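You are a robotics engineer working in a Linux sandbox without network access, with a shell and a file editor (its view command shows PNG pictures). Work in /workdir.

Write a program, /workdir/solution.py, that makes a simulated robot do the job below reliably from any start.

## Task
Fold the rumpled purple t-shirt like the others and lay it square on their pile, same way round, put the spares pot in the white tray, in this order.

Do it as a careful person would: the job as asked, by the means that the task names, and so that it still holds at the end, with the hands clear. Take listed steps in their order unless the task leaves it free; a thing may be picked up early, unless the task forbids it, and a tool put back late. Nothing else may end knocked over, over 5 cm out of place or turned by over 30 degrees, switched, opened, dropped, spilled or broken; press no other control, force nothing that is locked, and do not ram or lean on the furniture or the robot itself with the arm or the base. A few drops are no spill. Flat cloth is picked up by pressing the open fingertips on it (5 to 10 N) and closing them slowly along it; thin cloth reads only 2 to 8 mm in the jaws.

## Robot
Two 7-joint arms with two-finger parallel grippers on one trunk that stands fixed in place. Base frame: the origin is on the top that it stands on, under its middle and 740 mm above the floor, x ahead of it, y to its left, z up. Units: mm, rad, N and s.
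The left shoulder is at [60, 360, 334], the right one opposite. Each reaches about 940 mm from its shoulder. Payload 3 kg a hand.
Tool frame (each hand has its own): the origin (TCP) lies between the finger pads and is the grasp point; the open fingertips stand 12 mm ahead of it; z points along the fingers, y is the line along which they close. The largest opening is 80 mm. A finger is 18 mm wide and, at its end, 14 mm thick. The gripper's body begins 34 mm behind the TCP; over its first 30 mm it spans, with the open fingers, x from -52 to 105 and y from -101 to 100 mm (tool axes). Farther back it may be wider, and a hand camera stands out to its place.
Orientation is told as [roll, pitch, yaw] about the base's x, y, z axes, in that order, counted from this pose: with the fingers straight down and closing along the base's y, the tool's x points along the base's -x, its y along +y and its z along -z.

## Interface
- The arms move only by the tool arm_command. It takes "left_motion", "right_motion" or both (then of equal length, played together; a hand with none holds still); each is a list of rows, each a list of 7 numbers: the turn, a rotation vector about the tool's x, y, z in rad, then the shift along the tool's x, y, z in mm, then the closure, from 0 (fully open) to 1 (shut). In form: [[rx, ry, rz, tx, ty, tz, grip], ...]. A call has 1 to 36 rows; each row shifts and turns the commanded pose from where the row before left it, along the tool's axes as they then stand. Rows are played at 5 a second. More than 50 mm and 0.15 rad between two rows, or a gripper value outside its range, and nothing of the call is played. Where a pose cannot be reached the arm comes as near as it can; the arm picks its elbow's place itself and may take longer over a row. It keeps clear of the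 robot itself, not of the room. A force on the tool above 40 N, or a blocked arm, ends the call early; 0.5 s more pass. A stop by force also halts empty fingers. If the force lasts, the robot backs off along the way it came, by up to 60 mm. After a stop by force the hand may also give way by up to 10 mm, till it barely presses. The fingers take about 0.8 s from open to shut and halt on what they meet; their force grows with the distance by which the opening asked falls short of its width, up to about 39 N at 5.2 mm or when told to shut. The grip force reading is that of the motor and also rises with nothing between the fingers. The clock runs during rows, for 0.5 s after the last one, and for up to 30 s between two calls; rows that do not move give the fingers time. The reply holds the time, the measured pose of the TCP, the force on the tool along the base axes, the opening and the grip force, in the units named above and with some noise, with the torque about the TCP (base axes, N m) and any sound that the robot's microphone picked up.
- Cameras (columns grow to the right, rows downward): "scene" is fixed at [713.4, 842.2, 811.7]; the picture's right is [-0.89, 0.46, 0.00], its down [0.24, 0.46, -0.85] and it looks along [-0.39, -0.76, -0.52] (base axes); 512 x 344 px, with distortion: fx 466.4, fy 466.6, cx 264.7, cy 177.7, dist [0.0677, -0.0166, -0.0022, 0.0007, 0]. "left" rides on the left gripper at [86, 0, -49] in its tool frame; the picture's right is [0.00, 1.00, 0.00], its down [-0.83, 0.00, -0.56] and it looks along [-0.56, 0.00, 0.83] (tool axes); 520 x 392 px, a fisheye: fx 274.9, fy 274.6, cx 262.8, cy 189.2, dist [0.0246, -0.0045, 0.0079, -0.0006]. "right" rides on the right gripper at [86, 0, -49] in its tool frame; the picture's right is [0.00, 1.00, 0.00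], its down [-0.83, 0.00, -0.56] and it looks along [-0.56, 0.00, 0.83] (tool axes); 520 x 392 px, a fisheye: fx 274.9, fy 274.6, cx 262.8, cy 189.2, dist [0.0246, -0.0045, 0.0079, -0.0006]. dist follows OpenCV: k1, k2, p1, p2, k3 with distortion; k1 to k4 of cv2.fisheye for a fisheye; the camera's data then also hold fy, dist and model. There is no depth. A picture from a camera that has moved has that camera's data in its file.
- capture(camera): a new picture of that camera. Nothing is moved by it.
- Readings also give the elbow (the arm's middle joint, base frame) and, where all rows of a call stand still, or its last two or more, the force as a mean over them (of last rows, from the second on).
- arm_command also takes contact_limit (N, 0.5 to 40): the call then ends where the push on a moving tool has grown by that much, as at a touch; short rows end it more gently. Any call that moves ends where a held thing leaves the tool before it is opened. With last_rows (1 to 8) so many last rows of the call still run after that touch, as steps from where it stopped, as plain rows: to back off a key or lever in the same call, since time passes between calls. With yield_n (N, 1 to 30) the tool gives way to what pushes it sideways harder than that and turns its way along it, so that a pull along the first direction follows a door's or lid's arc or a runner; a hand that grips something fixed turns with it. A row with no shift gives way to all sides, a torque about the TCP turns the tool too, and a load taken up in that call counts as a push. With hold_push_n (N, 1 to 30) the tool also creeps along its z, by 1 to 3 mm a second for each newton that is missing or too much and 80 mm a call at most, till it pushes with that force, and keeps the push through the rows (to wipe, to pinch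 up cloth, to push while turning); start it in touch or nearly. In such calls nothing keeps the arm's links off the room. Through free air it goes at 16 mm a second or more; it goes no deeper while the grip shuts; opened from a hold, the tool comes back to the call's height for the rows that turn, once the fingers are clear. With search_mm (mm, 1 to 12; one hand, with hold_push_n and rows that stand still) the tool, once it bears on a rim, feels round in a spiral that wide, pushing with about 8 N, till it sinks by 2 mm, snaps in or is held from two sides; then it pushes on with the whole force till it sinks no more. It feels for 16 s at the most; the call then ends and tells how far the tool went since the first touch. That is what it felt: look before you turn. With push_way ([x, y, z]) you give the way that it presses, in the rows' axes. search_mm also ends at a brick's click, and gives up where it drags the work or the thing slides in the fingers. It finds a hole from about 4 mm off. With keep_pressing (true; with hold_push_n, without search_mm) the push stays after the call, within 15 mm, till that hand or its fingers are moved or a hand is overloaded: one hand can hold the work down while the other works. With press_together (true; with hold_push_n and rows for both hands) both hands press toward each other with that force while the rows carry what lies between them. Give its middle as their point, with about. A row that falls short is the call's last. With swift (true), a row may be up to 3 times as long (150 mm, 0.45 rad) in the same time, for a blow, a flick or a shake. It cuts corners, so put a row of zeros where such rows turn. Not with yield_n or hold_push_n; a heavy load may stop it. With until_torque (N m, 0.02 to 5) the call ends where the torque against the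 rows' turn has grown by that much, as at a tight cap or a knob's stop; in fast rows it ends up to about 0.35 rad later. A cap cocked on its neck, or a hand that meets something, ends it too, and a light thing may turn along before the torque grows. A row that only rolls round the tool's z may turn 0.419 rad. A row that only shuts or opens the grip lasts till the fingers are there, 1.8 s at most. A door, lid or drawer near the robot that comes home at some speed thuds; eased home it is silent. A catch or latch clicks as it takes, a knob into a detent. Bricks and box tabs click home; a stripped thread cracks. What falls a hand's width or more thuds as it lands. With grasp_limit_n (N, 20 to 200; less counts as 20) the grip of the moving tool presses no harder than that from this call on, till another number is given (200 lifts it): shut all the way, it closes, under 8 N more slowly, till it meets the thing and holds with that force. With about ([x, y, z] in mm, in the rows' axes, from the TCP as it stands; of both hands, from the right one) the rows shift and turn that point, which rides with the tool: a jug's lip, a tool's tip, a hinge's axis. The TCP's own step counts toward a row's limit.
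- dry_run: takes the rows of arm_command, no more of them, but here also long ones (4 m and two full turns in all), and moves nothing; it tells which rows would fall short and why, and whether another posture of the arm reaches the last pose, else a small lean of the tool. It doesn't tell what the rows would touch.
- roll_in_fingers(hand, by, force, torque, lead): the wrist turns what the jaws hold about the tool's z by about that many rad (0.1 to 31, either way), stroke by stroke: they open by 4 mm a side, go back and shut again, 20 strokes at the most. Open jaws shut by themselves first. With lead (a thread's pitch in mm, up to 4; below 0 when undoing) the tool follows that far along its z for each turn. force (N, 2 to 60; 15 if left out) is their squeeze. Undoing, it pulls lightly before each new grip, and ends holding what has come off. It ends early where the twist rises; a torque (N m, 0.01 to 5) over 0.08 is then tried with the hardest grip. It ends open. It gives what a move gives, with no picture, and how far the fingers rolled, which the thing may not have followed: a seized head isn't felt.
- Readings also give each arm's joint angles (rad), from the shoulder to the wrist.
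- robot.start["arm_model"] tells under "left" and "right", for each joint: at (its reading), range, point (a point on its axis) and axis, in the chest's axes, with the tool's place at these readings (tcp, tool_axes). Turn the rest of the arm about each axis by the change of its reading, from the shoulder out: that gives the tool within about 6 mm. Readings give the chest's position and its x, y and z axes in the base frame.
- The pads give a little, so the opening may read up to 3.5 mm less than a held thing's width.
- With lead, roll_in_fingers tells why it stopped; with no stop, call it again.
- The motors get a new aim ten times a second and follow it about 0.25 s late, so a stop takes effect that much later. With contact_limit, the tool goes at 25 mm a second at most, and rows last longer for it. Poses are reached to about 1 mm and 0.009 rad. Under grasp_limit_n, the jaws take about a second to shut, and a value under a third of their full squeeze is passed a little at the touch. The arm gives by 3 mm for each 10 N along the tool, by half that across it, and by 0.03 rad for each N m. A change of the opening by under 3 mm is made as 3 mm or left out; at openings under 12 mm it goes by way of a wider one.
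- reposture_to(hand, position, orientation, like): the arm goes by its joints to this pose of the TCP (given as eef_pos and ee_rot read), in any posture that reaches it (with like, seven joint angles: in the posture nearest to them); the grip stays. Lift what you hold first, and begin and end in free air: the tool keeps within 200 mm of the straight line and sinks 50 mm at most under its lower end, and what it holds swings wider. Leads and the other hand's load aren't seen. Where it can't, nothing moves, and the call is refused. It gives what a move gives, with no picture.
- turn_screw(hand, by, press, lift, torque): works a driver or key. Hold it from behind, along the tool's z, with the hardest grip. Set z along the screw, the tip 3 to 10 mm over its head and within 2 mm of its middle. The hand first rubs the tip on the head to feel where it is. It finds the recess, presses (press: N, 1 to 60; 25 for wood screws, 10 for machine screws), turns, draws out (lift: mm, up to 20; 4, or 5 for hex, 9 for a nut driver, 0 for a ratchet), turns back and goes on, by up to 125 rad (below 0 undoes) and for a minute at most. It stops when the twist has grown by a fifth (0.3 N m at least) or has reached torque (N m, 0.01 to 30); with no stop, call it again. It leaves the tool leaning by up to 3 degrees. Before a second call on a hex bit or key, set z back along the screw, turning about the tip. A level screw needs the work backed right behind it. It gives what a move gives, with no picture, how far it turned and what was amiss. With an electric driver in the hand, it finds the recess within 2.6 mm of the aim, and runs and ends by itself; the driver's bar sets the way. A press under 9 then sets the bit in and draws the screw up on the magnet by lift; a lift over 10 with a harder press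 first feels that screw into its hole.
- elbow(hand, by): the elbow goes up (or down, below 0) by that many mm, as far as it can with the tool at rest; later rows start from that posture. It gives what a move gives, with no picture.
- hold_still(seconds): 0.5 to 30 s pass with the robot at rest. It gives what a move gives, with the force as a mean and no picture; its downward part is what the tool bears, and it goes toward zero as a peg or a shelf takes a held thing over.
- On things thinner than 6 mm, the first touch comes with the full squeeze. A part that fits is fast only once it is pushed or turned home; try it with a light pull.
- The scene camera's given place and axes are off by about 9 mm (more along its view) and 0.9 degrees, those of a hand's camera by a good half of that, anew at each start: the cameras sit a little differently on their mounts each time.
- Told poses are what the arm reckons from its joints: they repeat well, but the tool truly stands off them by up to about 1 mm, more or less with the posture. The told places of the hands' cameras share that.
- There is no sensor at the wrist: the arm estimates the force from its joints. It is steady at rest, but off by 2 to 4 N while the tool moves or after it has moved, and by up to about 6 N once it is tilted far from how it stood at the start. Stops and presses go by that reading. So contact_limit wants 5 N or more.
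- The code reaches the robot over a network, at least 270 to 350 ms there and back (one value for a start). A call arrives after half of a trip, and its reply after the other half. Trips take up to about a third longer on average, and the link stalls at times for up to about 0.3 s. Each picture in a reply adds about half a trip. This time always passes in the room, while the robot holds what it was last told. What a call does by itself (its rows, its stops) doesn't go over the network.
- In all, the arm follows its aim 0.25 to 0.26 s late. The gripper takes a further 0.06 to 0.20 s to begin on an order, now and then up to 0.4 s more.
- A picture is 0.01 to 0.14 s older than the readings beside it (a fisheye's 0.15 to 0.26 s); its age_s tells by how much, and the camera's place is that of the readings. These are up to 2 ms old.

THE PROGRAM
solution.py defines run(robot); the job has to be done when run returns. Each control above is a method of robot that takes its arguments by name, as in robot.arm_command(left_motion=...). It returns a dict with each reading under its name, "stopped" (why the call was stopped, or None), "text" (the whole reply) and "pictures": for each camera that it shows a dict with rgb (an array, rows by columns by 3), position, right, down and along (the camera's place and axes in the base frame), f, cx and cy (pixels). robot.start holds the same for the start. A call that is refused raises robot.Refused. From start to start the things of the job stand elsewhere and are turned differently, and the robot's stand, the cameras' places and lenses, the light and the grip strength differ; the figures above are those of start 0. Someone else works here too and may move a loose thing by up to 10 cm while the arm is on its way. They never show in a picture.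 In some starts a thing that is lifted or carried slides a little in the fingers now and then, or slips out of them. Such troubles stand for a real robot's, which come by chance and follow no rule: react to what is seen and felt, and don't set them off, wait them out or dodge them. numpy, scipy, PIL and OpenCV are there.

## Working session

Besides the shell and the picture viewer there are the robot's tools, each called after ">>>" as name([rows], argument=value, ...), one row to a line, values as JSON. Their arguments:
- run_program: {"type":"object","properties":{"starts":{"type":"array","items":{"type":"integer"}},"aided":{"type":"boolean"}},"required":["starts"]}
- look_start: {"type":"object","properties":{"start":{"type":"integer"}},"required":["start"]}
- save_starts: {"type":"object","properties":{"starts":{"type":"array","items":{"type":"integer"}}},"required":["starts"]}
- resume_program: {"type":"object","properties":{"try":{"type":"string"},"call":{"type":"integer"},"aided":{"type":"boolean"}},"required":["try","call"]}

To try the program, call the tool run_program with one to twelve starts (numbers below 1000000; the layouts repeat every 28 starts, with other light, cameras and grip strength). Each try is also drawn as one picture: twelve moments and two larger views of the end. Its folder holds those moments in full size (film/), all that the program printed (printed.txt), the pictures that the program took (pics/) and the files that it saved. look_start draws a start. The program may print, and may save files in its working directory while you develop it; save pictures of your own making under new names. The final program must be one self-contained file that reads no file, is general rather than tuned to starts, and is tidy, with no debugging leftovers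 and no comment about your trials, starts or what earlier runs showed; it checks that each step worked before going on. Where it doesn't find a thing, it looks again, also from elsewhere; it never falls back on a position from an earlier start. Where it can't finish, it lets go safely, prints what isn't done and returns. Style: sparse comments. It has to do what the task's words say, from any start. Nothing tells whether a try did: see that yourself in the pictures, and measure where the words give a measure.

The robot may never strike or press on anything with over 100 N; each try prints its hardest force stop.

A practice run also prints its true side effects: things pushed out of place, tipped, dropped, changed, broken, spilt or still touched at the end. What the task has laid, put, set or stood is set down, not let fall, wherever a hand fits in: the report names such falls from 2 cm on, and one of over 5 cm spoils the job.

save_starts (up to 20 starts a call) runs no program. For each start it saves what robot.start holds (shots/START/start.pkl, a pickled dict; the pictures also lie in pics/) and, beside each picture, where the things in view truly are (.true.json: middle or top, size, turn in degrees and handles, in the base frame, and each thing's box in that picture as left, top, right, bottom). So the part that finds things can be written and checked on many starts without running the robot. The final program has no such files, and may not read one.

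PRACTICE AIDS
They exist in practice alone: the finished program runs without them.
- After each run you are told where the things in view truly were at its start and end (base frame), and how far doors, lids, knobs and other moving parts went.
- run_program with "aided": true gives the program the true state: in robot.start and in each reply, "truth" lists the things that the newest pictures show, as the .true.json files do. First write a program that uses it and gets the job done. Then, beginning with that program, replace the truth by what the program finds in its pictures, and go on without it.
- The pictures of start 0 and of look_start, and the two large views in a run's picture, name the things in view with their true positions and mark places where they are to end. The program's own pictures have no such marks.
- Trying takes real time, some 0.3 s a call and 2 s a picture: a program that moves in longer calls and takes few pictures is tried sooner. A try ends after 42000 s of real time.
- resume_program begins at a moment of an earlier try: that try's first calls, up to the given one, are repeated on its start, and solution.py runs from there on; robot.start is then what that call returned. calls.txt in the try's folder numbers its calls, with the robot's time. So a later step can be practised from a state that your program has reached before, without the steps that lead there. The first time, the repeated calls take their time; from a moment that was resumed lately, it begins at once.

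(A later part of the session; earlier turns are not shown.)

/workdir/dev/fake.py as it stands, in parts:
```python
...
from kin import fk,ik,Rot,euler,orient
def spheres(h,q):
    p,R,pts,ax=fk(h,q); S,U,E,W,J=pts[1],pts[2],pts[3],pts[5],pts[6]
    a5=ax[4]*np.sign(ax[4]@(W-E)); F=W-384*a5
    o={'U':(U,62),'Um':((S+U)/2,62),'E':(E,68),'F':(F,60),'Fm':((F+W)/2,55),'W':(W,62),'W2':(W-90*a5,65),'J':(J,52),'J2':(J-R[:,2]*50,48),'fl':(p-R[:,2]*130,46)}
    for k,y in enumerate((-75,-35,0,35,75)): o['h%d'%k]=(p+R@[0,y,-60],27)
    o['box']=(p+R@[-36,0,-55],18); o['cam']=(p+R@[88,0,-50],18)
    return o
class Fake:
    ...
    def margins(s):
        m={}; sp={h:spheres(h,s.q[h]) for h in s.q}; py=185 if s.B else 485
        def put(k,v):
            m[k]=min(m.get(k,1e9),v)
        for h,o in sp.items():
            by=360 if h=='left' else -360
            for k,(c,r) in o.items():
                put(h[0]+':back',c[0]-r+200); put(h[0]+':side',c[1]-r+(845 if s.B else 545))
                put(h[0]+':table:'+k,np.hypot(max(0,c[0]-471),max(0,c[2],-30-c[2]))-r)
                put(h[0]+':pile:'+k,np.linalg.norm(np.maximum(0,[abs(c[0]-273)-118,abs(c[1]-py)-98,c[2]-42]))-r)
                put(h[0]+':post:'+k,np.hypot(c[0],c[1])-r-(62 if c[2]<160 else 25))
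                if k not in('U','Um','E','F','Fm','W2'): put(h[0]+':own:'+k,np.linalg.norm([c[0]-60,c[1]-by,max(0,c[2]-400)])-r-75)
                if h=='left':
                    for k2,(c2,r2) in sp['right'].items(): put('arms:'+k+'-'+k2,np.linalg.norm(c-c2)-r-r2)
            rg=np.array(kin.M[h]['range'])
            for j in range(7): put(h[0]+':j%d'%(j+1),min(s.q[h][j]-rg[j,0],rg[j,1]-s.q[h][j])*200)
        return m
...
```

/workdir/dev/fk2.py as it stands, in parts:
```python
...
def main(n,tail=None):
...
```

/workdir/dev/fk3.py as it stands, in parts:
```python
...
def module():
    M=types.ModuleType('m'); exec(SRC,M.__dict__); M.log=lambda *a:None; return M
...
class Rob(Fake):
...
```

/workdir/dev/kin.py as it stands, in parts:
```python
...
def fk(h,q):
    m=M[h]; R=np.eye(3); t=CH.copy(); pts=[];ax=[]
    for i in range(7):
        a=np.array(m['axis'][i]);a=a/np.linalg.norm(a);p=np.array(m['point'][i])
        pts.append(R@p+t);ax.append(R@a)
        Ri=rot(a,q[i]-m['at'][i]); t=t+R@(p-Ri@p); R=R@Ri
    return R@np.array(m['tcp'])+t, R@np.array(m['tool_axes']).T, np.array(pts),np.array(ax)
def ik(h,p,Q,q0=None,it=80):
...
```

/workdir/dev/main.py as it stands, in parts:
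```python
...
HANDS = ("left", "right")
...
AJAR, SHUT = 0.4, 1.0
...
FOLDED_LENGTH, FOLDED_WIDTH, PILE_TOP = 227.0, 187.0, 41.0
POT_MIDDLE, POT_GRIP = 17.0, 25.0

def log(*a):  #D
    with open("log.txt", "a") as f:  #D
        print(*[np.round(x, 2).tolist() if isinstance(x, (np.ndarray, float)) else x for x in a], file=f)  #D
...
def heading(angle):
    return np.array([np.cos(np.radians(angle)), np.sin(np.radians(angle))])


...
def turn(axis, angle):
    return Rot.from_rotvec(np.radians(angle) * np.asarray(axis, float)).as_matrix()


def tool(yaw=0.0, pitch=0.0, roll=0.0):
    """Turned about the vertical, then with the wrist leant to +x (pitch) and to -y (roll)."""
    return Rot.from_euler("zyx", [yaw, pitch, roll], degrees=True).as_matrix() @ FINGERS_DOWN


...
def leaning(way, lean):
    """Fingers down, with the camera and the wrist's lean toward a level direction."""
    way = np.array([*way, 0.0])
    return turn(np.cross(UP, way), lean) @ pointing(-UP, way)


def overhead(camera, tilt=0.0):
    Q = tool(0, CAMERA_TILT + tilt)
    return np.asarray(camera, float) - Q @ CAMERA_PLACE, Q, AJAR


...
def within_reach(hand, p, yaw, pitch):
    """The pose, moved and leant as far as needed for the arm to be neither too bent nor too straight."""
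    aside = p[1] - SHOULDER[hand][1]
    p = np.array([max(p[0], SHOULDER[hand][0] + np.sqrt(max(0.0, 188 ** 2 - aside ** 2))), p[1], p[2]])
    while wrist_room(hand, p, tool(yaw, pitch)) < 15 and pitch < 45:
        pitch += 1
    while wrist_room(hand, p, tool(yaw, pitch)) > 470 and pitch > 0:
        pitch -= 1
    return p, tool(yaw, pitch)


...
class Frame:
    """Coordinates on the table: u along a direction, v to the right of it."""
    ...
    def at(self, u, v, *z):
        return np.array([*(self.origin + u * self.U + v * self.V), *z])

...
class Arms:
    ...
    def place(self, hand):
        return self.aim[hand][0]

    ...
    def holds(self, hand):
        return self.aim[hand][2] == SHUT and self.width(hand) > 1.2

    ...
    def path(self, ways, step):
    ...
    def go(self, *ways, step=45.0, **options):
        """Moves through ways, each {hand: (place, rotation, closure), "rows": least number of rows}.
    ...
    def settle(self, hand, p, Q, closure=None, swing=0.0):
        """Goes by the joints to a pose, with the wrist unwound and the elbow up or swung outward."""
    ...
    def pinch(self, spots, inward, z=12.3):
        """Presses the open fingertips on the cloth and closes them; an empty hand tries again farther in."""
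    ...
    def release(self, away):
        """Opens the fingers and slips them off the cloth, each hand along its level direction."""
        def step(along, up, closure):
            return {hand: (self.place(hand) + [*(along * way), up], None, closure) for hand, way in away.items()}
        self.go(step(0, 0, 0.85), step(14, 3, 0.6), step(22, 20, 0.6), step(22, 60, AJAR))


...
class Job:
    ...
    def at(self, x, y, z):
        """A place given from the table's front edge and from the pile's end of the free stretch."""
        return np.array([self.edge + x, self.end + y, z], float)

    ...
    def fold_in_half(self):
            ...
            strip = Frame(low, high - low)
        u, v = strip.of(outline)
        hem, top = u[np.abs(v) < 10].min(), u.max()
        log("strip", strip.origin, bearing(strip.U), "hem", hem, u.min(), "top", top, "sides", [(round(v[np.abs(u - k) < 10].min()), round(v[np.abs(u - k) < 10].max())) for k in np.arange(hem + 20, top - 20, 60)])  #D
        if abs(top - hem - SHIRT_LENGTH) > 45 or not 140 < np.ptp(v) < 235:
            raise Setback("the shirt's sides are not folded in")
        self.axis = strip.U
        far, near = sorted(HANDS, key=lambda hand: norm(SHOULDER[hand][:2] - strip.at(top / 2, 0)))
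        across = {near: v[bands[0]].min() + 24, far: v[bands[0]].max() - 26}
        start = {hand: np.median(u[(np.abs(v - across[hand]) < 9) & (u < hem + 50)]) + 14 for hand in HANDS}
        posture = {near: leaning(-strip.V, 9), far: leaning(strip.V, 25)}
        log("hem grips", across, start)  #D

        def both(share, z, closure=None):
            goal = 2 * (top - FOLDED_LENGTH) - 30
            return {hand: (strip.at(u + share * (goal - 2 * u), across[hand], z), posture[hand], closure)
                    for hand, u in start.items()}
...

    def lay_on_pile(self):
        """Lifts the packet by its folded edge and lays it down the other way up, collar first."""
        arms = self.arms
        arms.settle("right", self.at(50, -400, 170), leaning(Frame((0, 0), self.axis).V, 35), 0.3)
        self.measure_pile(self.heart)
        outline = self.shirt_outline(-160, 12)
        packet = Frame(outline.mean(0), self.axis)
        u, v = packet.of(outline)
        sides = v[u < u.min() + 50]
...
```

View /tmp/m.png

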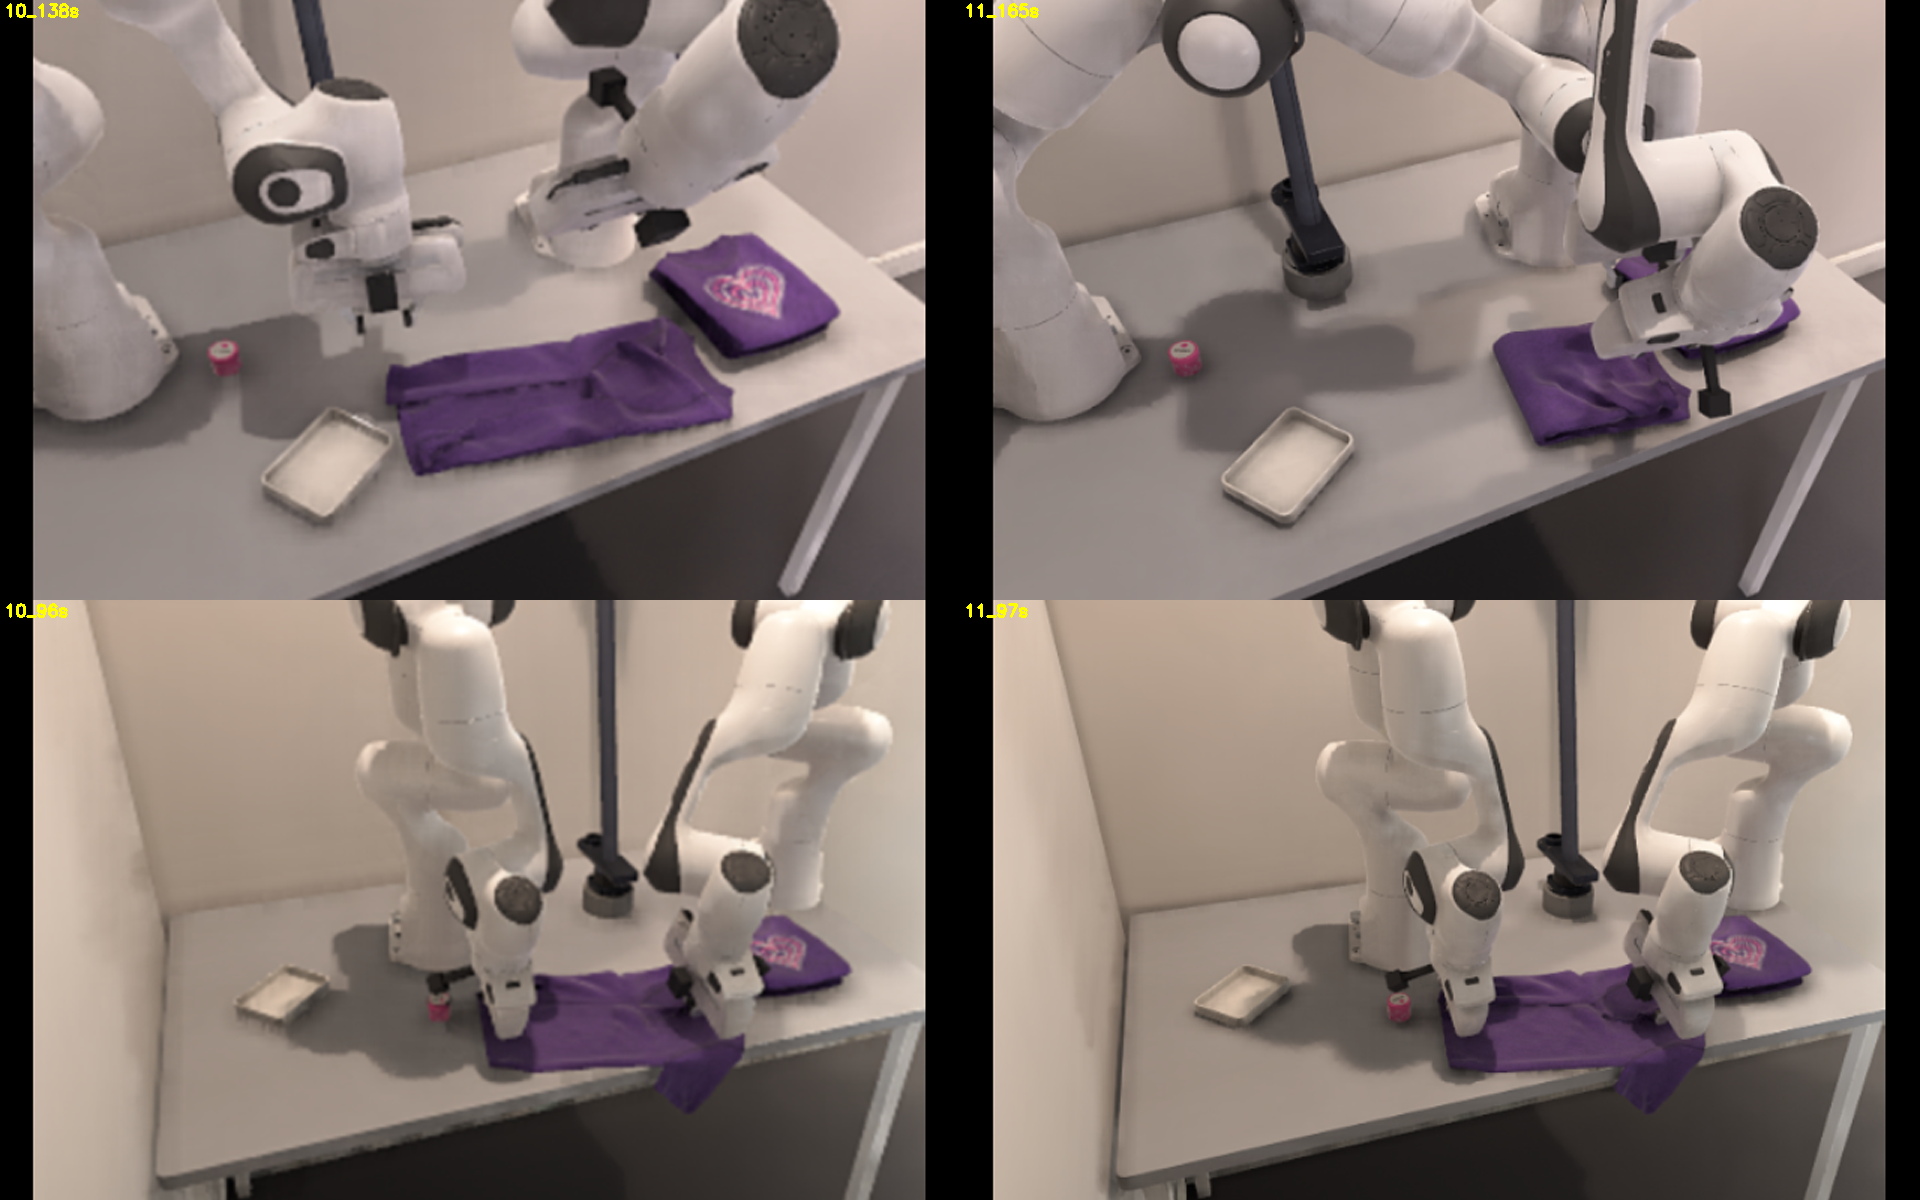

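```bash
cd /workdir/dev; python3 - <<'E'
s=open('fake.py').read()
s=s.replace("""    for k,y in enumerate((-75""","""    a6=ax[5]*BS[h]; o['B']=(W+85*a6,47); o['B1']=(W+45*a6,52); o['B2']=(W-110*a5+88*a6,34); o['B3']=(W-220*a5+45*a6,48); o['W2']=(W-20*a5,52); o['W']=(W,52); del o['Fm']
    o['E1']=(E+55*ax[3],62); o['E2']=(E-55*ax[3],62); o['F2']=(F+110*a5,58); o['J3']=(J+R[:,2]*45,45); o['J4']=(J-R[:,2]*20,45)
    for k,y in enumerate((-75""")
s=s.replace("def spheres(h,q):","BS={h:np.sign(fk(h,np.array([0,0,0,2,0,1.3,0]))[3][5][1])*(-1 if h=='left' else 1) for h in('left','right')}\ndef spheres(h,q):")
s=s.replace("'F','Fm','W2')","'F','Fm','W2','E1','E2','F2','B3')")
open('fake.py','w').write(s)
E
cat > /tmp/q.py <<'E'
import sys; sys.path.insert(0,'/workdir/dev')
from fake import *
import types
M=types.ModuleType('m'); exec(open('/workdir/dev/main.py').read(),M.__dict__)
def top(ql,pl,qr,pr,ang):
    V=M.Frame((0,0),M.heading(ang)).V
    ql=ik('left',np.array(pl),M.leaning(V,25),ql)[0]; qr=ik('right',np.array(pr),M.leaning(-V,9),qr)[0]
    a,b=spheres('left',np.array(ql)),spheres('right',np.array(qr))
    L=sorted((np.linalg.norm(c-c2)-r-r2,k,k2) for k,(c,r) in a.items() for k2,(c2,r2) in b.items())
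    print([(round(d),k,k2) for d,k,k2 in L[:5]])
    return a,b
print('ok'); top([-0.6, 0.4, 0.7, 2.6, -0.4, 0.8, -2.8],[395.7, 269.9, 45.4],[1.3, 0.8, -0.0, 1.6, -0.2, 0.7, 1.6],[280.9, 293.5, 46.8],80.2)
top([-0.3, 0.4, 0.5, 2.5, -0.2, 0.8, -3.0],[416.2, 286.3, 45.2],[1.3, 0.9, -0.0, 1.4, -0.2, 0.8, 1.6],[295.7, 330.3, 46.6],79)
top([0.3, 0.1, -0.1, 2.5, 0.0, 0.9, -3.1],[419.0, 283.2, 120.0],[1.3, 0.8, -0.0, 1.5, -0.2, 0.9, 1.6],[285.0, 325.8, 120.0],80.5)
print('blocked')
top([0.1, 0.1, 0.1, 2.6, 0.0, 0.9, -3.1],[397.6, 279.4, 95.5],[1.3, 0.8, -0.0, 1.6, -0.2, 0.8, 1.6],[283.5, 306.0, 98.4],80.2)
a,b=top([0.1, 0.1, 0.1, 2.5, -0.0, 0.9, -3.2],[419.5, 302.2, 118.8],[1.3, 0.9, 0.0, 1.3, -0.2, 1.0, 1.6],[299.7, 347.5, 120.3],79)
for o in(a,b): print({k:v[0].round().astype(int).tolist() for k,v in o.items() if k[0] in 'BWJ'})
print('swung, up')
top([-0.7, 0.1, 0.8, 2.6, -0.1, 0.9, -3.1],[397.6, 279.4, 95.5],[1.3, 0.8, -0.0, 1.6, -0.2, 0.8, 1.6],[283.5, 306.0, 98.4],80.2)
E
python3 /tmp/q.py
```

```text
ok
[(41, 'B', 'W'), (44, 'B', 'W2'), (45, 'box', 'box'), (51, 'J3', 'box'), (54, 'box', 'J3')]
[(54, 'B', 'W'), (55, 'B', 'W2'), (57, 'box', 'box'), (60, 'B1', 'W'), (62, 'J3', 'box')]
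[(69, 'box', 'box'), (74, 'J3', 'box'), (77, 'B1', 'W'), (77, 'box', 'J3'), (77, 'B2', 'W2')]
blocked
[(45, 'box', 'box'), (51, 'J3', 'box'), (53, 'box', 'J3'), (54, 'B', 'W'), (56, 'B', 'W2')]
[(57, 'box', 'box'), (62, 'J3', 'box'), (64, 'B1', 'W'), (65, 'box', 'J3'), (68, 'B1', 'W2')]
{'W': [427, 300, 344], 'W2': [417, 302, 361], 'J': [461, 294, 209], 'J2': [482, 290, 255], 'B': [411, 216, 343], 'B1': [419, 256, 343], 'B2': [359, 223, 440], 'B3': [314, 274, 536], 'J3': [442, 298, 169], 'J4': [469, 293, 228]}
{'W': [252, 267, 325], 'W2': [247, 251, 336], 'J': [284, 350, 219], 'J2': [277, 352, 268], 'B': [169, 283, 312], 'B1': [208, 275, 318], 'B2': [140, 197, 374], 'B3': [155, 103, 444], 'J3': [291, 349, 175], 'J4': [281, 351, 239]}
swung, up
[(45, 'box', 'box'), (47, 'B', 'W'), (49, 'B', 'W2'), (51, 'J3', 'box'), (54, 'box', 'J3')]
```

```bash
cd /workdir/dev; python3 - <<'E'
s=open('fake.py').read()
s=s.replace("    o['E1']=","    o['S1']=(S+60*ax[1],62); o['S2']=(S-60*ax[1],62); o['S3']=(S-[0,0,70]+35*ax[1]*SS[h],62); o['S4']=(S-[0,0,150],62)\n    o['E1']=")
s=s.replace("def spheres(h,q):","SS={'left':0,'right':0}\ndef spheres(h,q):")
s=s.replace("'E1','E2','F2','B3')","'E1','E2','F2','B3','S1','S2','S3','S4')")
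open('fake.py','w').write(s)
E
python3 /tmp/q.py | grep -v "^{"; python3 fk3.py
```

```text
ok
[(34, 'S2', 'B'), (41, 'B', 'W'), (44, 'B', 'W2'), (45, 'box', 'box'), (49, 'S2', 'B1')]
[(28, 'S2', 'B'), (36, 'S2', 'B2'), (38, 'S3', 'B'), (45, 'S4', 'B'), (49, 'S2', 'B1')]
[(16, 'S2', 'B'), (39, 'S3', 'B'), (48, 'S2', 'B1'), (56, 'S4', 'cam'), (64, 'S2', 'B2')]
blocked
[(19, 'S2', 'B'), (45, 'box', 'box'), (47, 'S2', 'B1'), (49, 'S3', 'B'), (51, 'J3', 'box')]
[(9, 'S2', 'B'), (33, 'S3', 'B'), (42, 'S2', 'B1'), (44, 'S2', 'B2'), (57, 'box', 'box')]
swung, up
[(-4, 'S2', 'B'), (19, 'S2', 'B1'), (45, 'box', 'box'), (47, 'B', 'W'), (49, 'S3', 'B')]
A survey r:back=-26(s3 c1) r:side=8(s12 c2)
A lay_diagonal l:back=9(s11 c17)
A take_sleeve arms:B-J2=55(s16 c21)
A spread l:back=17(s3 c23)
A fold_far_side l:table:cam=-6(s25 c33)
A fold_in_half l:table:cam=5(s26 c42) arms:S2-B=-32(s3 c44) r:j7=4(s18 c42)
A lay_on_pile arms:S1-h4=9(s25 c56)
B hang arms:B-S1=-6(s24 c10)
B lay_diagonal arms:box-B=38(s24 c18)
B take_sleeve arms:h0-B=23(s24 c19)
B spread arms:B-B=52(s24 c22)
B fold_far_side l:pile:h0=5(s7 c33) r:own:B2=11(s24 c35) r:j4=4(s19 c35)
B fold_in_half l:post:E2=-5(s14 c42) arms:B-S1=-42(s24 c39) r:table:cam=5(s4 c42)
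B lay_on_pile arms:B-B=25(s24 c56)
```

```bash
cd /workdir/dev; cat > fk4.py <<'E'
"""Scores postures for the half fold."""
import sys,itertools,warnings; warnings.simplefilter('ignore')
from fk3 import *
def trial(n,org,ang,w,nl,ns,fl,fs,nt,ft,verbose=False):
    M=module(); f=Rob(n); f.worst={}; f.step='x'; np.random.seed(0); arms=M.Arms(f); strip=M.Frame(org,M.heading(ang)); hem,top=-45,375
    far,near=('right','left') if f.B else ('left','right')
    across={near:-w,far:w}; start={near:-30,far:-18}; lean={near:(-strip.V,nl),far:(strip.V,fl)}
    def both(share,z,c=None):
        goal=2*(top-212)-30
        return {h:(strip.at(u+share*(goal-2*u),across[h],z),M.turn([*strip.V,0],share*{near:nt,far:ft}[h])@M.leaning(*lean[h]),c) for h,u in start.items()}
    f.step='pre'
    arms.settle(far,strip.at(hem,across[far]+130,170),both(0,0)[far][1],swing=fs)
    arms.settle(near,strip.at(start[near],across[near],120),both(0,0)[near][1],swing=ns)
    f.step='hem'; arms.go(both(0,70)); arms.go(both(0,16)); q0={h:f.q[h].round(1).tolist() for h in f.q}
    f.step='arc'; arms.go(both(0.05,52),both(0.23,105),both(0.52,128),both(0.83,95),both(1,46)); arms.go(both(1.05,85))
    W={k:v for k,v in f.worst.items() if k[0]!='pre'}
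    need=lambda k:0 if 'table' in k else -5 if ':j' in k else 5 if 'pile' in k else 20 if 'S' in k and 'arms' in k else 35 if 'arms' in k else 15
    L=sorted((round(v[0]-need(v[1])),k[0],v[1]) for k,v in W.items() if 'table' not in k[1] or 'cam' not in v[1] or v[0]<0)
    return L[:4],q0,{h:f.q[h].round(1).tolist() for h in f.q}
if __name__=='__main__':
    from multiprocessing import Pool
    cases={'A':(3,(291,0),81,58),'B':(14,(291,-300),80,58)}
    t=sys.argv[1]; P=list(itertools.product(*[eval(a) for a in sys.argv[2:8]]))
    R=Pool(2).starmap(trial,[cases[t]+p for p in P])
    for p,r in sorted(zip(P,R),key=lambda x:-x[1][0][0][0])[:12]: print(p,r[0]); 
    print(r[1:])
E
python3 fk4.py A "(3,9)" "(-.5,0,.5)" "(25,)" "(0.4,0.8)" "(0,15,30)" "(0,-15)"; python3 fk4.py B "(0,5,9)" "(-.8,-.4,0,.5)" "(25,)" "(0.4,0.8,1.2)" "(15,)" "(0,)"
```

```text
(9, 0, 25, 0.8, 15, 0) [(6, 'hem', 'arms:B-W'), (17, 'arc', 'arms:S2-B'), (18, 'hem', 'r:j7'), (21, 'arc', 'r:post:E1')]
(9, 0, 25, 0.8, 15, -15) [(6, 'hem', 'arms:B-W'), (18, 'hem', 'r:j7'), (21, 'arc', 'arms:S2-B'), (21, 'arc', 'r:post:E1')]
(9, 0, 25, 0.8, 30, 0) [(6, 'hem', 'arms:B-W'), (8, 'arc', 'r:post:E1'), (10, 'arc', 'arms:box-box'), (18, 'hem', 'r:j7')]
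(9, 0, 25, 0.8, 30, -15) [(6, 'hem', 'arms:B-W'), (8, 'arc', 'r:post:E1'), (10, 'arc', 'arms:box-box'), (18, 'hem', 'r:j7')]
(3, 0, 25, 0.8, 15, 0) [(4, 'hem', 'arms:box-box'), (6, 'arc', 'arms:S2-B'), (26, 'hem', 'r:table:J3'), (34, 'arc', 'r:post:E1')]
(3, 0, 25, 0.8, 15, -15) [(4, 'hem', 'arms:box-box'), (10, 'arc', 'arms:S2-B'), (26, 'arc', 'l:pile:h0'), (26, 'hem', 'r:table:J3')]
(3, 0, 25, 0.8, 30, 0) [(4, 'arc', 'arms:box-box'), (4, 'hem', 'arms:box-box'), (26, 'hem', 'r:table:J3'), (33, 'arc', 'r:table:h0')]
(3, 0, 25, 0.8, 30, -15) [(4, 'arc', 'arms:box-box'), (4, 'hem', 'arms:box-box'), (26, 'arc', 'l:pile:h0'), (26, 'hem', 'r:table:J3')]
(9, 0.5, 25, 0.8, 15, 0) [(3, 'hem', 'arms:B-W'), (11, 'hem', 'r:j7'), (19, 'arc', 'arms:S2-B'), (25, 'arc', 'r:post:E1')]
(9, 0.5, 25, 0.8, 15, -15) [(3, 'hem', 'arms:B-W'), (11, 'hem', 'r:j7'), (23, 'arc', 'arms:S2-B'), (25, 'arc', 'r:post:E1')]
(9, 0.5, 25, 0.8, 30, 0) [(3, 'hem', 'arms:B-W'), (10, 'arc', 'arms:box-box'), (11, 'arc', 'r:post:E1'), (11, 'hem', 'r:j7')]
(9, 0.5, 25, 0.8, 30, -15) [(3, 'hem', 'arms:B-W'), (10, 'arc', 'arms:box-box'), (11, 'arc', 'r:post:E1'), (11, 'hem', 'r:j7')]
({'left': [0.1, 0.8, 0.7, 2.2, -0.3, 0.8, -2.3], 'right': [1.3, 0.4, -0.3, 2.7, -0.8, 0.1, 2.0]}, {'left': [-1.0, 0.3, 1.0, 2.6, -0.1, 0.9, -3.3], 'right': [1.3, 0.8, -0.1, 1.7, -0.5, 0.0, 1.9]})
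(5, 0.5, 25, 1.2, 15, 0) [(-4, 'arc', 'arms:W-B'), (-3, 'hem', 'arms:J2-S1'), (26, 'hem', 'l:table:J3'), (39, 'arc', 'l:pile:J3')]
(9, 0.5, 25, 1.2, 15, 0) [(-9, 'hem', 'arms:J2-S1'), (0, 'arc', 'arms:W-B'), (25, 'hem', 'l:table:J3'), (39, 'arc', 'l:pile:J3')]
(9, 0, 25, 1.2, 15, 0) [(-10, 'hem', 'arms:B1-S1'), (-8, 'hem', 'l:post:E2'), (2, 'arc', 'l:post:E2'), (17, 'arc', 'arms:B1-S1')]
(9, 0.5, 25, 0.8, 15, 0) [(-11, 'hem', 'arms:B-S1'), (1, 'arc', 'arms:W-B'), (25, 'hem', 'l:table:J3'), (39, 'arc', 'l:pile:J3')]
(0, 0.5, 25, 1.2, 15, 0) [(-16, 'arc', 'arms:W-B'), (-9, 'hem', 'arms:B-S1'), (26, 'hem', 'l:table:J3'), (40, 'arc', 'l:pile:J3')]
(9, 0.5, 25, 0.4, 15, 0) [(-19, 'hem', 'arms:B-S1'), (1, 'arc', 'arms:W-B'), (25, 'hem', 'l:table:J3'), (39, 'arc', 'l:pile:J3')]
(5, 0, 25, 1.2, 15, 0) [(-22, 'hem', 'arms:B-S1'), (-5, 'hem', 'l:post:E2'), (4, 'arc', 'l:post:E2'), (6, 'arc', 'arms:B-S1')]
(5, 0.5, 25, 0.8, 15, 0) [(-22, 'hem', 'arms:B-S1'), (-4, 'arc', 'arms:W-B'), (26, 'hem', 'l:table:J3'), (39, 'arc', 'l:pile:J3')]
(0, 0.5, 25, 0.8, 15, 0) [(-27, 'hem', 'arms:B-S1'), (-15, 'arc', 'arms:W-B'), (26, 'hem', 'l:table:J3'), (40, 'arc', 'l:pile:J3')]
(5, 0.5, 25, 0.4, 15, 0) [(-28, 'hem', 'arms:B-S1'), (13, 'arc', 'arms:B-S1'), (26, 'hem', 'l:table:J3'), (39, 'arc', 'l:pile:J3')]
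(0, 0.5, 25, 0.4, 15, 0) [(-30, 'hem', 'arms:B-S1'), (-12, 'arc', 'arms:W-B'), (26, 'hem', 'l:table:J3'), (40, 'arc', 'l:pile:J3')]
(9, 0, 25, 0.8, 15, 0) [(-31, 'hem', 'arms:B-S1'), (-8, 'hem', 'l:post:E2'), (2, 'arc', 'l:post:E2'), (10, 'arc', 'arms:B-S1')]
({'left': [1.3, 0.9, 0.0, 1.6, -0.3, 0.6, 1.4], 'right': [-0.7, 0.4, 0.6, 2.7, -0.3, 0.6, -2.7]}, {'left': [1.2, 0.1, -0.2, 2.7, -0.6, 0.5, 1.3], 'right': [-0.1, 0.6, 0.8, 2.2, -0.2, 0.8, -2.1]})
```

```bash
cd /workdir/dev; python3 fk4.py B "(0,3,6)" "(.5,.8,1.1,1.4)" "(25,)" "(0,0.4,0.8,1.2)" "(10,)" "(0,-15,15)" | cut -c1-200; python3 fk4.py A "(3,6)" "(0,.5,.8,1.1)" "(25,)" "(0.4,0.8,1.2)" "(15,)" "(0,-15,15)"| cut -c1-200
```

```text
(6, 0.5, 25, 1.2, 10, 0) [(-4, 'arc', 'arms:W-B'), (-4, 'hem', 'arms:J2-S1'), (26, 'hem', 'l:table:J3'), (36, 'arc', 'l:pile:J3')]
(6, 0.5, 25, 1.2, 10, 15) [(-4, 'hem', 'arms:J2-S1'), (-3, 'arc', 'arms:W-B'), (26, 'hem', 'l:table:J3'), (36, 'arc', 'l:pile:J3')]
(6, 0.5, 25, 1.2, 10, -15) [(-7, 'arc', 'arms:W-B'), (-4, 'hem', 'arms:J2-S1'), (26, 'hem', 'l:table:J3'), (32, 'arc', 'r:pile:h0')]
(6, 0.8, 25, 0, 10, 15) [(-7, 'arc', 'arms:W2-B'), (-1, 'hem', 'arms:B-S1'), (26, 'hem', 'l:table:J3'), (36, 'arc', 'l:pile:J3')]
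(3, 0.5, 25, 1.2, 10, 15) [(-8, 'arc', 'arms:W-B'), (-4, 'hem', 'arms:B-S1'), (26, 'hem', 'l:table:J3'), (37, 'arc', 'l:pile:J3')]
(3, 0.5, 25, 1.2, 10, 0) [(-9, 'arc', 'arms:W-B'), (-4, 'hem', 'arms:B-S1'), (26, 'hem', 'l:table:J3'), (37, 'arc', 'l:pile:J3')]
(3, 0.8, 25, 0, 10, 15) [(-10, 'arc', 'arms:W-B'), (-5, 'hem', 'arms:B-S1'), (26, 'hem', 'l:table:J3'), (37, 'arc', 'l:pile:J3')]
(6, 0.8, 25, 0.4, 10, 15) [(-10, 'arc', 'arms:W2-B'), (-10, 'hem', 'arms:B-S1'), (26, 'hem', 'l:table:J3'), (36, 'arc', 'l:pile:J3')]
(3, 0.5, 25, 1.2, 10, -15) [(-12, 'arc', 'arms:W-B'), (-4, 'hem', 'arms:B-S1'), (26, 'hem', 'l:table:J3'), (32, 'arc', 'r:pile:h0')]
(0, 0.5, 25, 1.2, 10, 15) [(-13, 'arc', 'arms:W-B'), (-9, 'hem', 'arms:B-S1'), (26, 'hem', 'l:table:J3'), (37, 'arc', 'l:pile:J3')]
(6, 0.8, 25, 0.4, 10, 0) [(-14, 'arc', 'arms:W-B'), (-10, 'hem', 'arms:B-S1'), (26, 'hem', 'l:table:J3'), (36, 'arc', 'l:pile:J3')]
(6, 0.8, 25, 0.8, 10, 15) [(-14, 'arc', 'arms:W-B'), (-6, 'hem', 'arms:B-S1'), (26, 'hem', 'l:table:J3'), (36, 'arc', 'l:pile:J3')]
({'left': [0.8, 1.1, 0.7, 1.5, -1.0, 0.9, 1.7], 'right': [-0.7, 0.4, 0.6, 2.7, -0.3, 0.6, -2.7]}, {'left': [-0.1, 0.3, 1.0, 2.7, -0.9, 0.6, 1.5], 'right': [-0.2, 0.6, 0.9, 2.3, 0.0, 0.6, -2.5]})
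(6, 0, 25, 0.8, 15, 0) [(7, 'hem', 'arms:box-box'), (17, 'arc', 'arms:S2-B'), (26, 'hem', 'r:table:J3'), (37, 'arc', 'r:post:E1')]
(6, 0, 25, 0.8, 15, -15) [(7, 'hem', 'arms:box-box'), (20, 'arc', 'arms:S2-B'), (26, 'arc', 'l:pile:h0'), (26, 'hem', 'r:table:J3')]
(6, 0, 25, 1.2, 15, -15) [(7, 'arc', 'arms:box-box'), (7, 'hem', 'arms:box-box'), (26, 'arc', 'l:pile:h0'), (26, 'hem', 'r:table:J3')]
(6, 0.5, 25, 1.2, 15, -15) [(7, 'arc', 'arms:box-box'), (7, 'hem', 'arms:box-box'), (11, 'hem', 'r:j7'), (26, 'arc', 'l:pile:h0')]
(6, 0, 25, 1.2, 15, 0) [(6, 'arc', 'arms:box-box'), (7, 'hem', 'arms:box-box'), (26, 'hem', 'r:table:J3'), (37, 'arc', 'r:post:E1')]
(6, 0.5, 25, 1.2, 15, 0) [(6, 'arc', 'arms:box-box'), (7, 'hem', 'arms:box-box'), (11, 'hem', 'r:j7'), (26, 'hem', 'r:table:J3')]
(6, 0.8, 25, 1.2, 15, 0) [(6, 'arc', 'arms:box-box'), (6, 'hem', 'arms:box-box'), (10, 'hem', 'r:j7'), (26, 'hem', 'r:table:J3')]
(6, 0.8, 25, 1.2, 15, -15) [(6, 'hem', 'arms:box-box'), (7, 'arc', 'arms:box-box'), (10, 'hem', 'r:j7'), (26, 'arc', 'l:pile:h0')]
(6, 1.1, 25, 1.2, 15, 0) [(6, 'arc', 'arms:box-box'), (6, 'hem', 'arms:box-box'), (9, 'hem', 'r:j7'), (26, 'hem', 'r:table:J3')]
(6, 1.1, 25, 1.2, 15, -15) [(6, 'hem', 'arms:box-box'), (7, 'arc', 'arms:box-box'), (9, 'hem', 'r:j7'), (26, 'arc', 'l:pile:h0')]
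(6, 0, 25, 1.2, 15, 15) [(5, 'arc', 'arms:B-W'), (7, 'hem', 'arms:box-box'), (26, 'hem', 'r:table:J3'), (37, 'arc', 'r:post:E1')]
(3, 0, 25, 0.8, 15, 0) [(4, 'hem', 'arms:box-box'), (6, 'arc', 'arms:S2-B'), (26, 'hem', 'r:table:J3'), (34, 'arc', 'r:post:E1')]
({'left': [0.1, 0.8, 0.7, 2.2, -0.3, 0.8, -2.3], 'right': [1.2, 0.4, -0.1, 2.7, -0.4, 0.0, 1.6]}, {'left': [-0.8, 0.2, 0.8, 2.6, -0.3, 0.8, -3.0], 'right': [1.2, 0.8, 0.1, 1.6, -0.2, 0.5, 1.5]})
```

```bash
cd /workdir/dev; python3 - <<'E'
s=open('main.py').read()
old=s[s.index("        across = {near: v[bands[0]].min() + 24"):s.index("    def lay_on_pile")]
new='''        across = {near: v[bands[0]].min() + 27, far: v[bands[0]].max() - 21}
        start = {hand: np.median(u[(np.abs(v - across[hand]) < 9) & (u < hem + 50)]) + 14 for hand in HANDS}
        log("hem grips", across, start)  #D

        def both(share, z, closure=None):
            goal = 2 * (top - FOLDED_LENGTH + SLIP) - 30
            trail = share * (14 if near == "right" else 0)
            posture = {near: turn([*strip.V, 0], trail) @ leaning(-strip.V, 7), far: leaning(strip.V, 25 + 10 * share)}
            return {hand: (strip.at(u + share * (goal - 2 * u), across[hand], z), posture[hand], closure)
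                    for hand, u in start.items()}
        arms.settle(far, strip.at(hem, across[far] + 150, 170), leaning(strip.V, 25), swing=1.1)
        arms.settle(near, *both(0, 100)[near][:2], swing=0.5)
        arms.go(both(0, 70, 0.45))
        try:
            arms.pinch({hand: strip.at(start[hand], across[hand]) for hand in HANDS}, strip.U, 15.5)
            arms.go(both(0.05, 52), both(0.23, 105), both(0.52, 128), both(0.83, 95), both(1, 46))
            arms.go({hand: (None, None, 0.3) for hand in HANDS}, both(1.04, 85))
        finally:
            if not any(arms.holds(hand) for hand in HANDS):
                arms.go({far: (arms.place(far) + [130, 0, 50],), near: (arms.place(near) + [30, 0, 15],)})
                arms.go({hand: (self.at(arms.place(hand)[0] - self.edge + 20, y, 140),)
                         for hand, y in zip(HANDS, (-110, -410))})

'''
s=s.replace(old,new)
s=s.replace("POT_MIDDLE, POT_GRIP =","SLIP = 14.0  # by which the packet's collar half grows when the fingers gather its fold\nPOT_MIDDLE, POT_GRIP =")
s=s.replace("self.go(step(0, 0, 0.85), step(14, 3, 0.6), step(22, 20, 0.6), step(22, 60, AJAR))","self.go(step(0, 2, 0.85), step(10, 9, 0.78), step(20, 22, 0.65), step(24, 38, 0.5))")
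s=s.replace("""        pitch -= 1
    return p, tool(yaw, pitch)""","""        pitch -= 1
    p[2] = max(p[2], pitch - 2)
    return p, tool(yaw, pitch)""")
s=s.replace("""        arms.settle(far, strip.at(hem, across[far] + 150, 170), leaning(strip.V, 25), swing=1.1)
        arms.settle(near, *both(0, 100)[near][:2], swing=0.5)
""","""        arms.settle(far, *overhead(self.at(-40, -620 if far == "right" else 0, 380))) if False else None
""") if False else s
open('main.py','w').write(s)
E
python3 fk3.py;  V='fold_in_half|hang' python3 fk3.py 24
```

```text
A survey r:back=-26(s3 c1) r:side=8(s12 c2)
A lay_diagonal l:back=9(s3 c17)
A take_sleeve arms:B-J2=57(s26 c21)
A spread l:back=16(s12 c23)
A fold_far_side l:table:cam=-6(s25 c34)
A fold_in_half arms:h4-box=1(s25 c41) r:j7=4(s2 c43)
A lay_on_pile arms:S1-h4=10(s25 c57)
B hang arms:B-S1=-5(s24 c10)
B lay_diagonal arms:box-B=37(s24 c18)
B take_sleeve arms:h0-B=22(s24 c19)
B spread arms:B-B=52(s22 c22)
B fold_far_side l:pile:h0=5(s7 c34) r:j4=4(s4 c36)
B fold_in_half arms:B-S1=-5(s24 c41)
B lay_on_pile arms:B-B=24(s22 c57)
6 hang settle r [558,-633,280] q[-0.7,0.5,0.1,1.5,0.2,1.7,-2.3]
7 hang  r [558,-633,280] q[-0.7,0.5,0.1,1.5,0.2,1.7,-2.3]
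8 hang settle l [412,-188,341] q[0.8,0.6,0.1,1.2,0.4,1.7,0.9]
9 hang  l [275,-303,170] q[1.0,0.6,0.3,1.6,-0.2,0.9,-0.3]
10 hang  l [275,-303,90] q[1.1,0.8,0.2,1.6,-0.2,0.8,-0.3]
11 hang  l [275,-303,12] q[1.1,0.9,0.2,1.5,-0.3,0.7,-0.3]
12 hang  l [388,-100,660] q[0.7,-0.1,0.2,1.5,0.4,1.4,-0.8]
39 fold_in_half settle l [402,-151,341] q[0.8,0.5,0.0,1.4,0.4,1.7,0.8]
40 fold_in_half settle r [509,-395,170] q[-1.2,0.5,1.2,2.2,-0.4,1.2,-2.8]
41 fold_in_half settle l [225,-340,100] q[1.0,0.9,0.5,1.5,-0.6,0.9,1.5]
42 fold_in_half  l [225,-340,70] q[1.0,0.9,0.5,1.5,-0.6,0.9,1.5] r [366,-340,70] q[-1.3,0.4,1.2,2.7,-0.4,0.8,-2.6]
43 fold_in_half  l [225,-340,16] q[1.0,1.0,0.4,1.4,-0.7,0.8,1.6] r [366,-340,16] q[-1.0,0.5,0.9,2.6,-0.6,0.7,-2.5]
44 fold_in_half  l [287,30,46] q[0.6,0.3,0.2,2.7,-1.0,0.2,1.6] r [421,-16,46] q[-0.3,0.9,0.9,2.1,-0.3,1.0,-2.1]
45 fold_in_half  l [290,45,85] q[0.4,0.1,0.4,2.8,-0.7,0.2,1.3] r [423,-3,85] q[-0.3,0.9,1.0,2.0,-0.3,1.0,-2.1]
46 fold_in_half  l [320,45,100] q[0.3,0.1,0.5,2.7,-0.5,0.2,1.1] r [553,-3,135] q[-0.2,1.0,0.9,1.5,-0.3,1.4,-2.2]
47 fold_in_half  l [340,-38,140] q[0.4,0.2,0.6,2.5,-0.4,0.5,1.1] r [573,-338,140] q[-0.7,0.7,0.9,1.8,-0.4,1.5,-2.7]
B hang arms:B-S1=2(s24 c10)
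B lay_diagonal arms:box-B=37(s24 c18)
B take_sleeve arms:h0-B=22(s24 c19)
B fold_far_side r:j4=4(s24 c36)
B fold_in_half arms:B-S1=-2(s24 c41)
B lay_on_pile arms:B-B=28(s24 c57)
```

```bash
cd /workdir/dev; V='fold_in_half' python3 fk3.py 25; V='lay_on' python3 fk3.py 22
```

```text
39 fold_in_half settle l [401,149,341] q[0.4,-0.1,0.1,2.1,0.2,1.7,0.4]
40 fold_in_half settle l [487,-92,170] q[-0.1,1.1,1.2,1.5,-0.6,1.5,-2.2]
41 fold_in_half settle r [220,-40,100] q[0.5,-0.0,0.5,2.9,-0.4,0.3,1.7]
42 fold_in_half  l [343,-50,70] q[-0.2,1.0,1.1,2.1,-0.8,1.1,-2.0] r [220,-40,70] q[0.6,0.1,0.4,2.8,-0.8,0.2,2.0]
43 fold_in_half  l [343,-50,16] q[-0.2,1.1,1.0,2.1,-0.8,1.0,-2.0] r [220,-40,16] q[1.3,0.4,-0.3,2.7,-0.8,0.0,2.1]
44 fold_in_half  l [409,294,46] q[-1.0,0.9,1.1,2.4,-0.8,1.3,-2.5] r [291,330,46] q[1.2,0.9,0.1,1.6,-0.4,0.4,1.7]
45 fold_in_half  l [412,307,85] q[-1.1,0.9,1.2,2.4,-0.8,1.4,-2.6] r [294,344,85] q[1.2,0.8,0.1,1.6,-0.4,0.5,1.7]
46 fold_in_half  l [542,307,135] q[-0.9,0.9,1.2,1.9,-0.7,1.6,-2.7] r [324,344,100] q[1.1,0.8,0.1,1.6,-0.3,0.5,1.7]
47 fold_in_half  l [562,262,140] q[-0.7,1.0,1.2,1.8,-0.7,1.6,-2.6] r [344,-38,140] q[0.5,0.0,0.4,2.8,0.2,0.1,0.9]
A survey r:side=12(s25 c2)
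A lay_diagonal l:back=11(s25 c17)
A fold_far_side l:table:cam=-6(s25 c34)
A fold_in_half arms:h4-box=1(s25 c41) r:j7=4(s25 c43)
A lay_on_pile arms:S1-h4=13(s25 c57)
48 lay_on_pile settle r [520,-313,170] q[0.0,0.3,0.0,2.1,0.1,1.4,-3.0]
49 lay_on_pile settle l [387,183,311] q[0.3,-0.2,0.1,2.3,0.2,1.6,0.3]
50 lay_on_pile  l [387,183,311] q[0.3,-0.2,0.1,2.3,0.2,1.6,0.3]
51 lay_on_pile settle l [402,-73,341] q[0.7,0.3,0.1,1.7,0.4,1.6,0.7]
52 lay_on_pile settle l [302,-144,140] q[1.0,0.4,0.0,2.1,0.2,0.9,0.7]
53 lay_on_pile  l [262,-144,80] q[1.1,0.5,0.1,2.1,0.3,0.7,0.8] r [401,-168,80] q[0.2,0.3,0.2,2.4,0.3,1.0,-2.8]
54 lay_on_pile  l [262,-144,15] q[1.1,0.6,0.1,2.1,0.3,0.6,0.7] r [401,-168,14] q[0.2,0.5,0.2,2.3,0.3,0.9,-2.8]
55 lay_on_pile  l [382,27,311] q[0.8,-0.1,-0.1,2.2,0.3,1.2,-0.7] r [418,-109,311] q[0.2,-0.2,0.2,2.4,0.7,1.3,-1.7]
56 lay_on_pile  l [173,255,277] q[0.7,-0.5,-0.4,2.8,0.2,1.8,-1.2] r [173,113,277] q[0.5,-0.1,0.5,2.5,1.5,1.2,-1.1]
57 lay_on_pile  l [370,255,72] q[0.7,0.3,-0.4,2.5,0.3,1.0,-1.6] r [370,113,72] q[0.5,0.6,0.4,2.1,1.2,0.7,-1.7]
58 lay_on_pile  l [440,219,220] q[0.7,0.1,-0.4,2.2,0.2,1.4,-1.0] r [430,-101,220] q[0.1,0.1,0.2,2.4,1.0,1.2,-1.7]
B hang arms:B-S1=3(s22 c10)
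B lay_diagonal arms:box-B=41(s22 c18)
B take_sleeve arms:h0-B=24(s22 c19)
B spread arms:B-B=46(s22 c22)
B fold_far_side r:j4=4(s22 c36)
B fold_in_half arms:B-S1=4(s22 c41)
B lay_on_pile arms:B-B=27(s22 c57)
```

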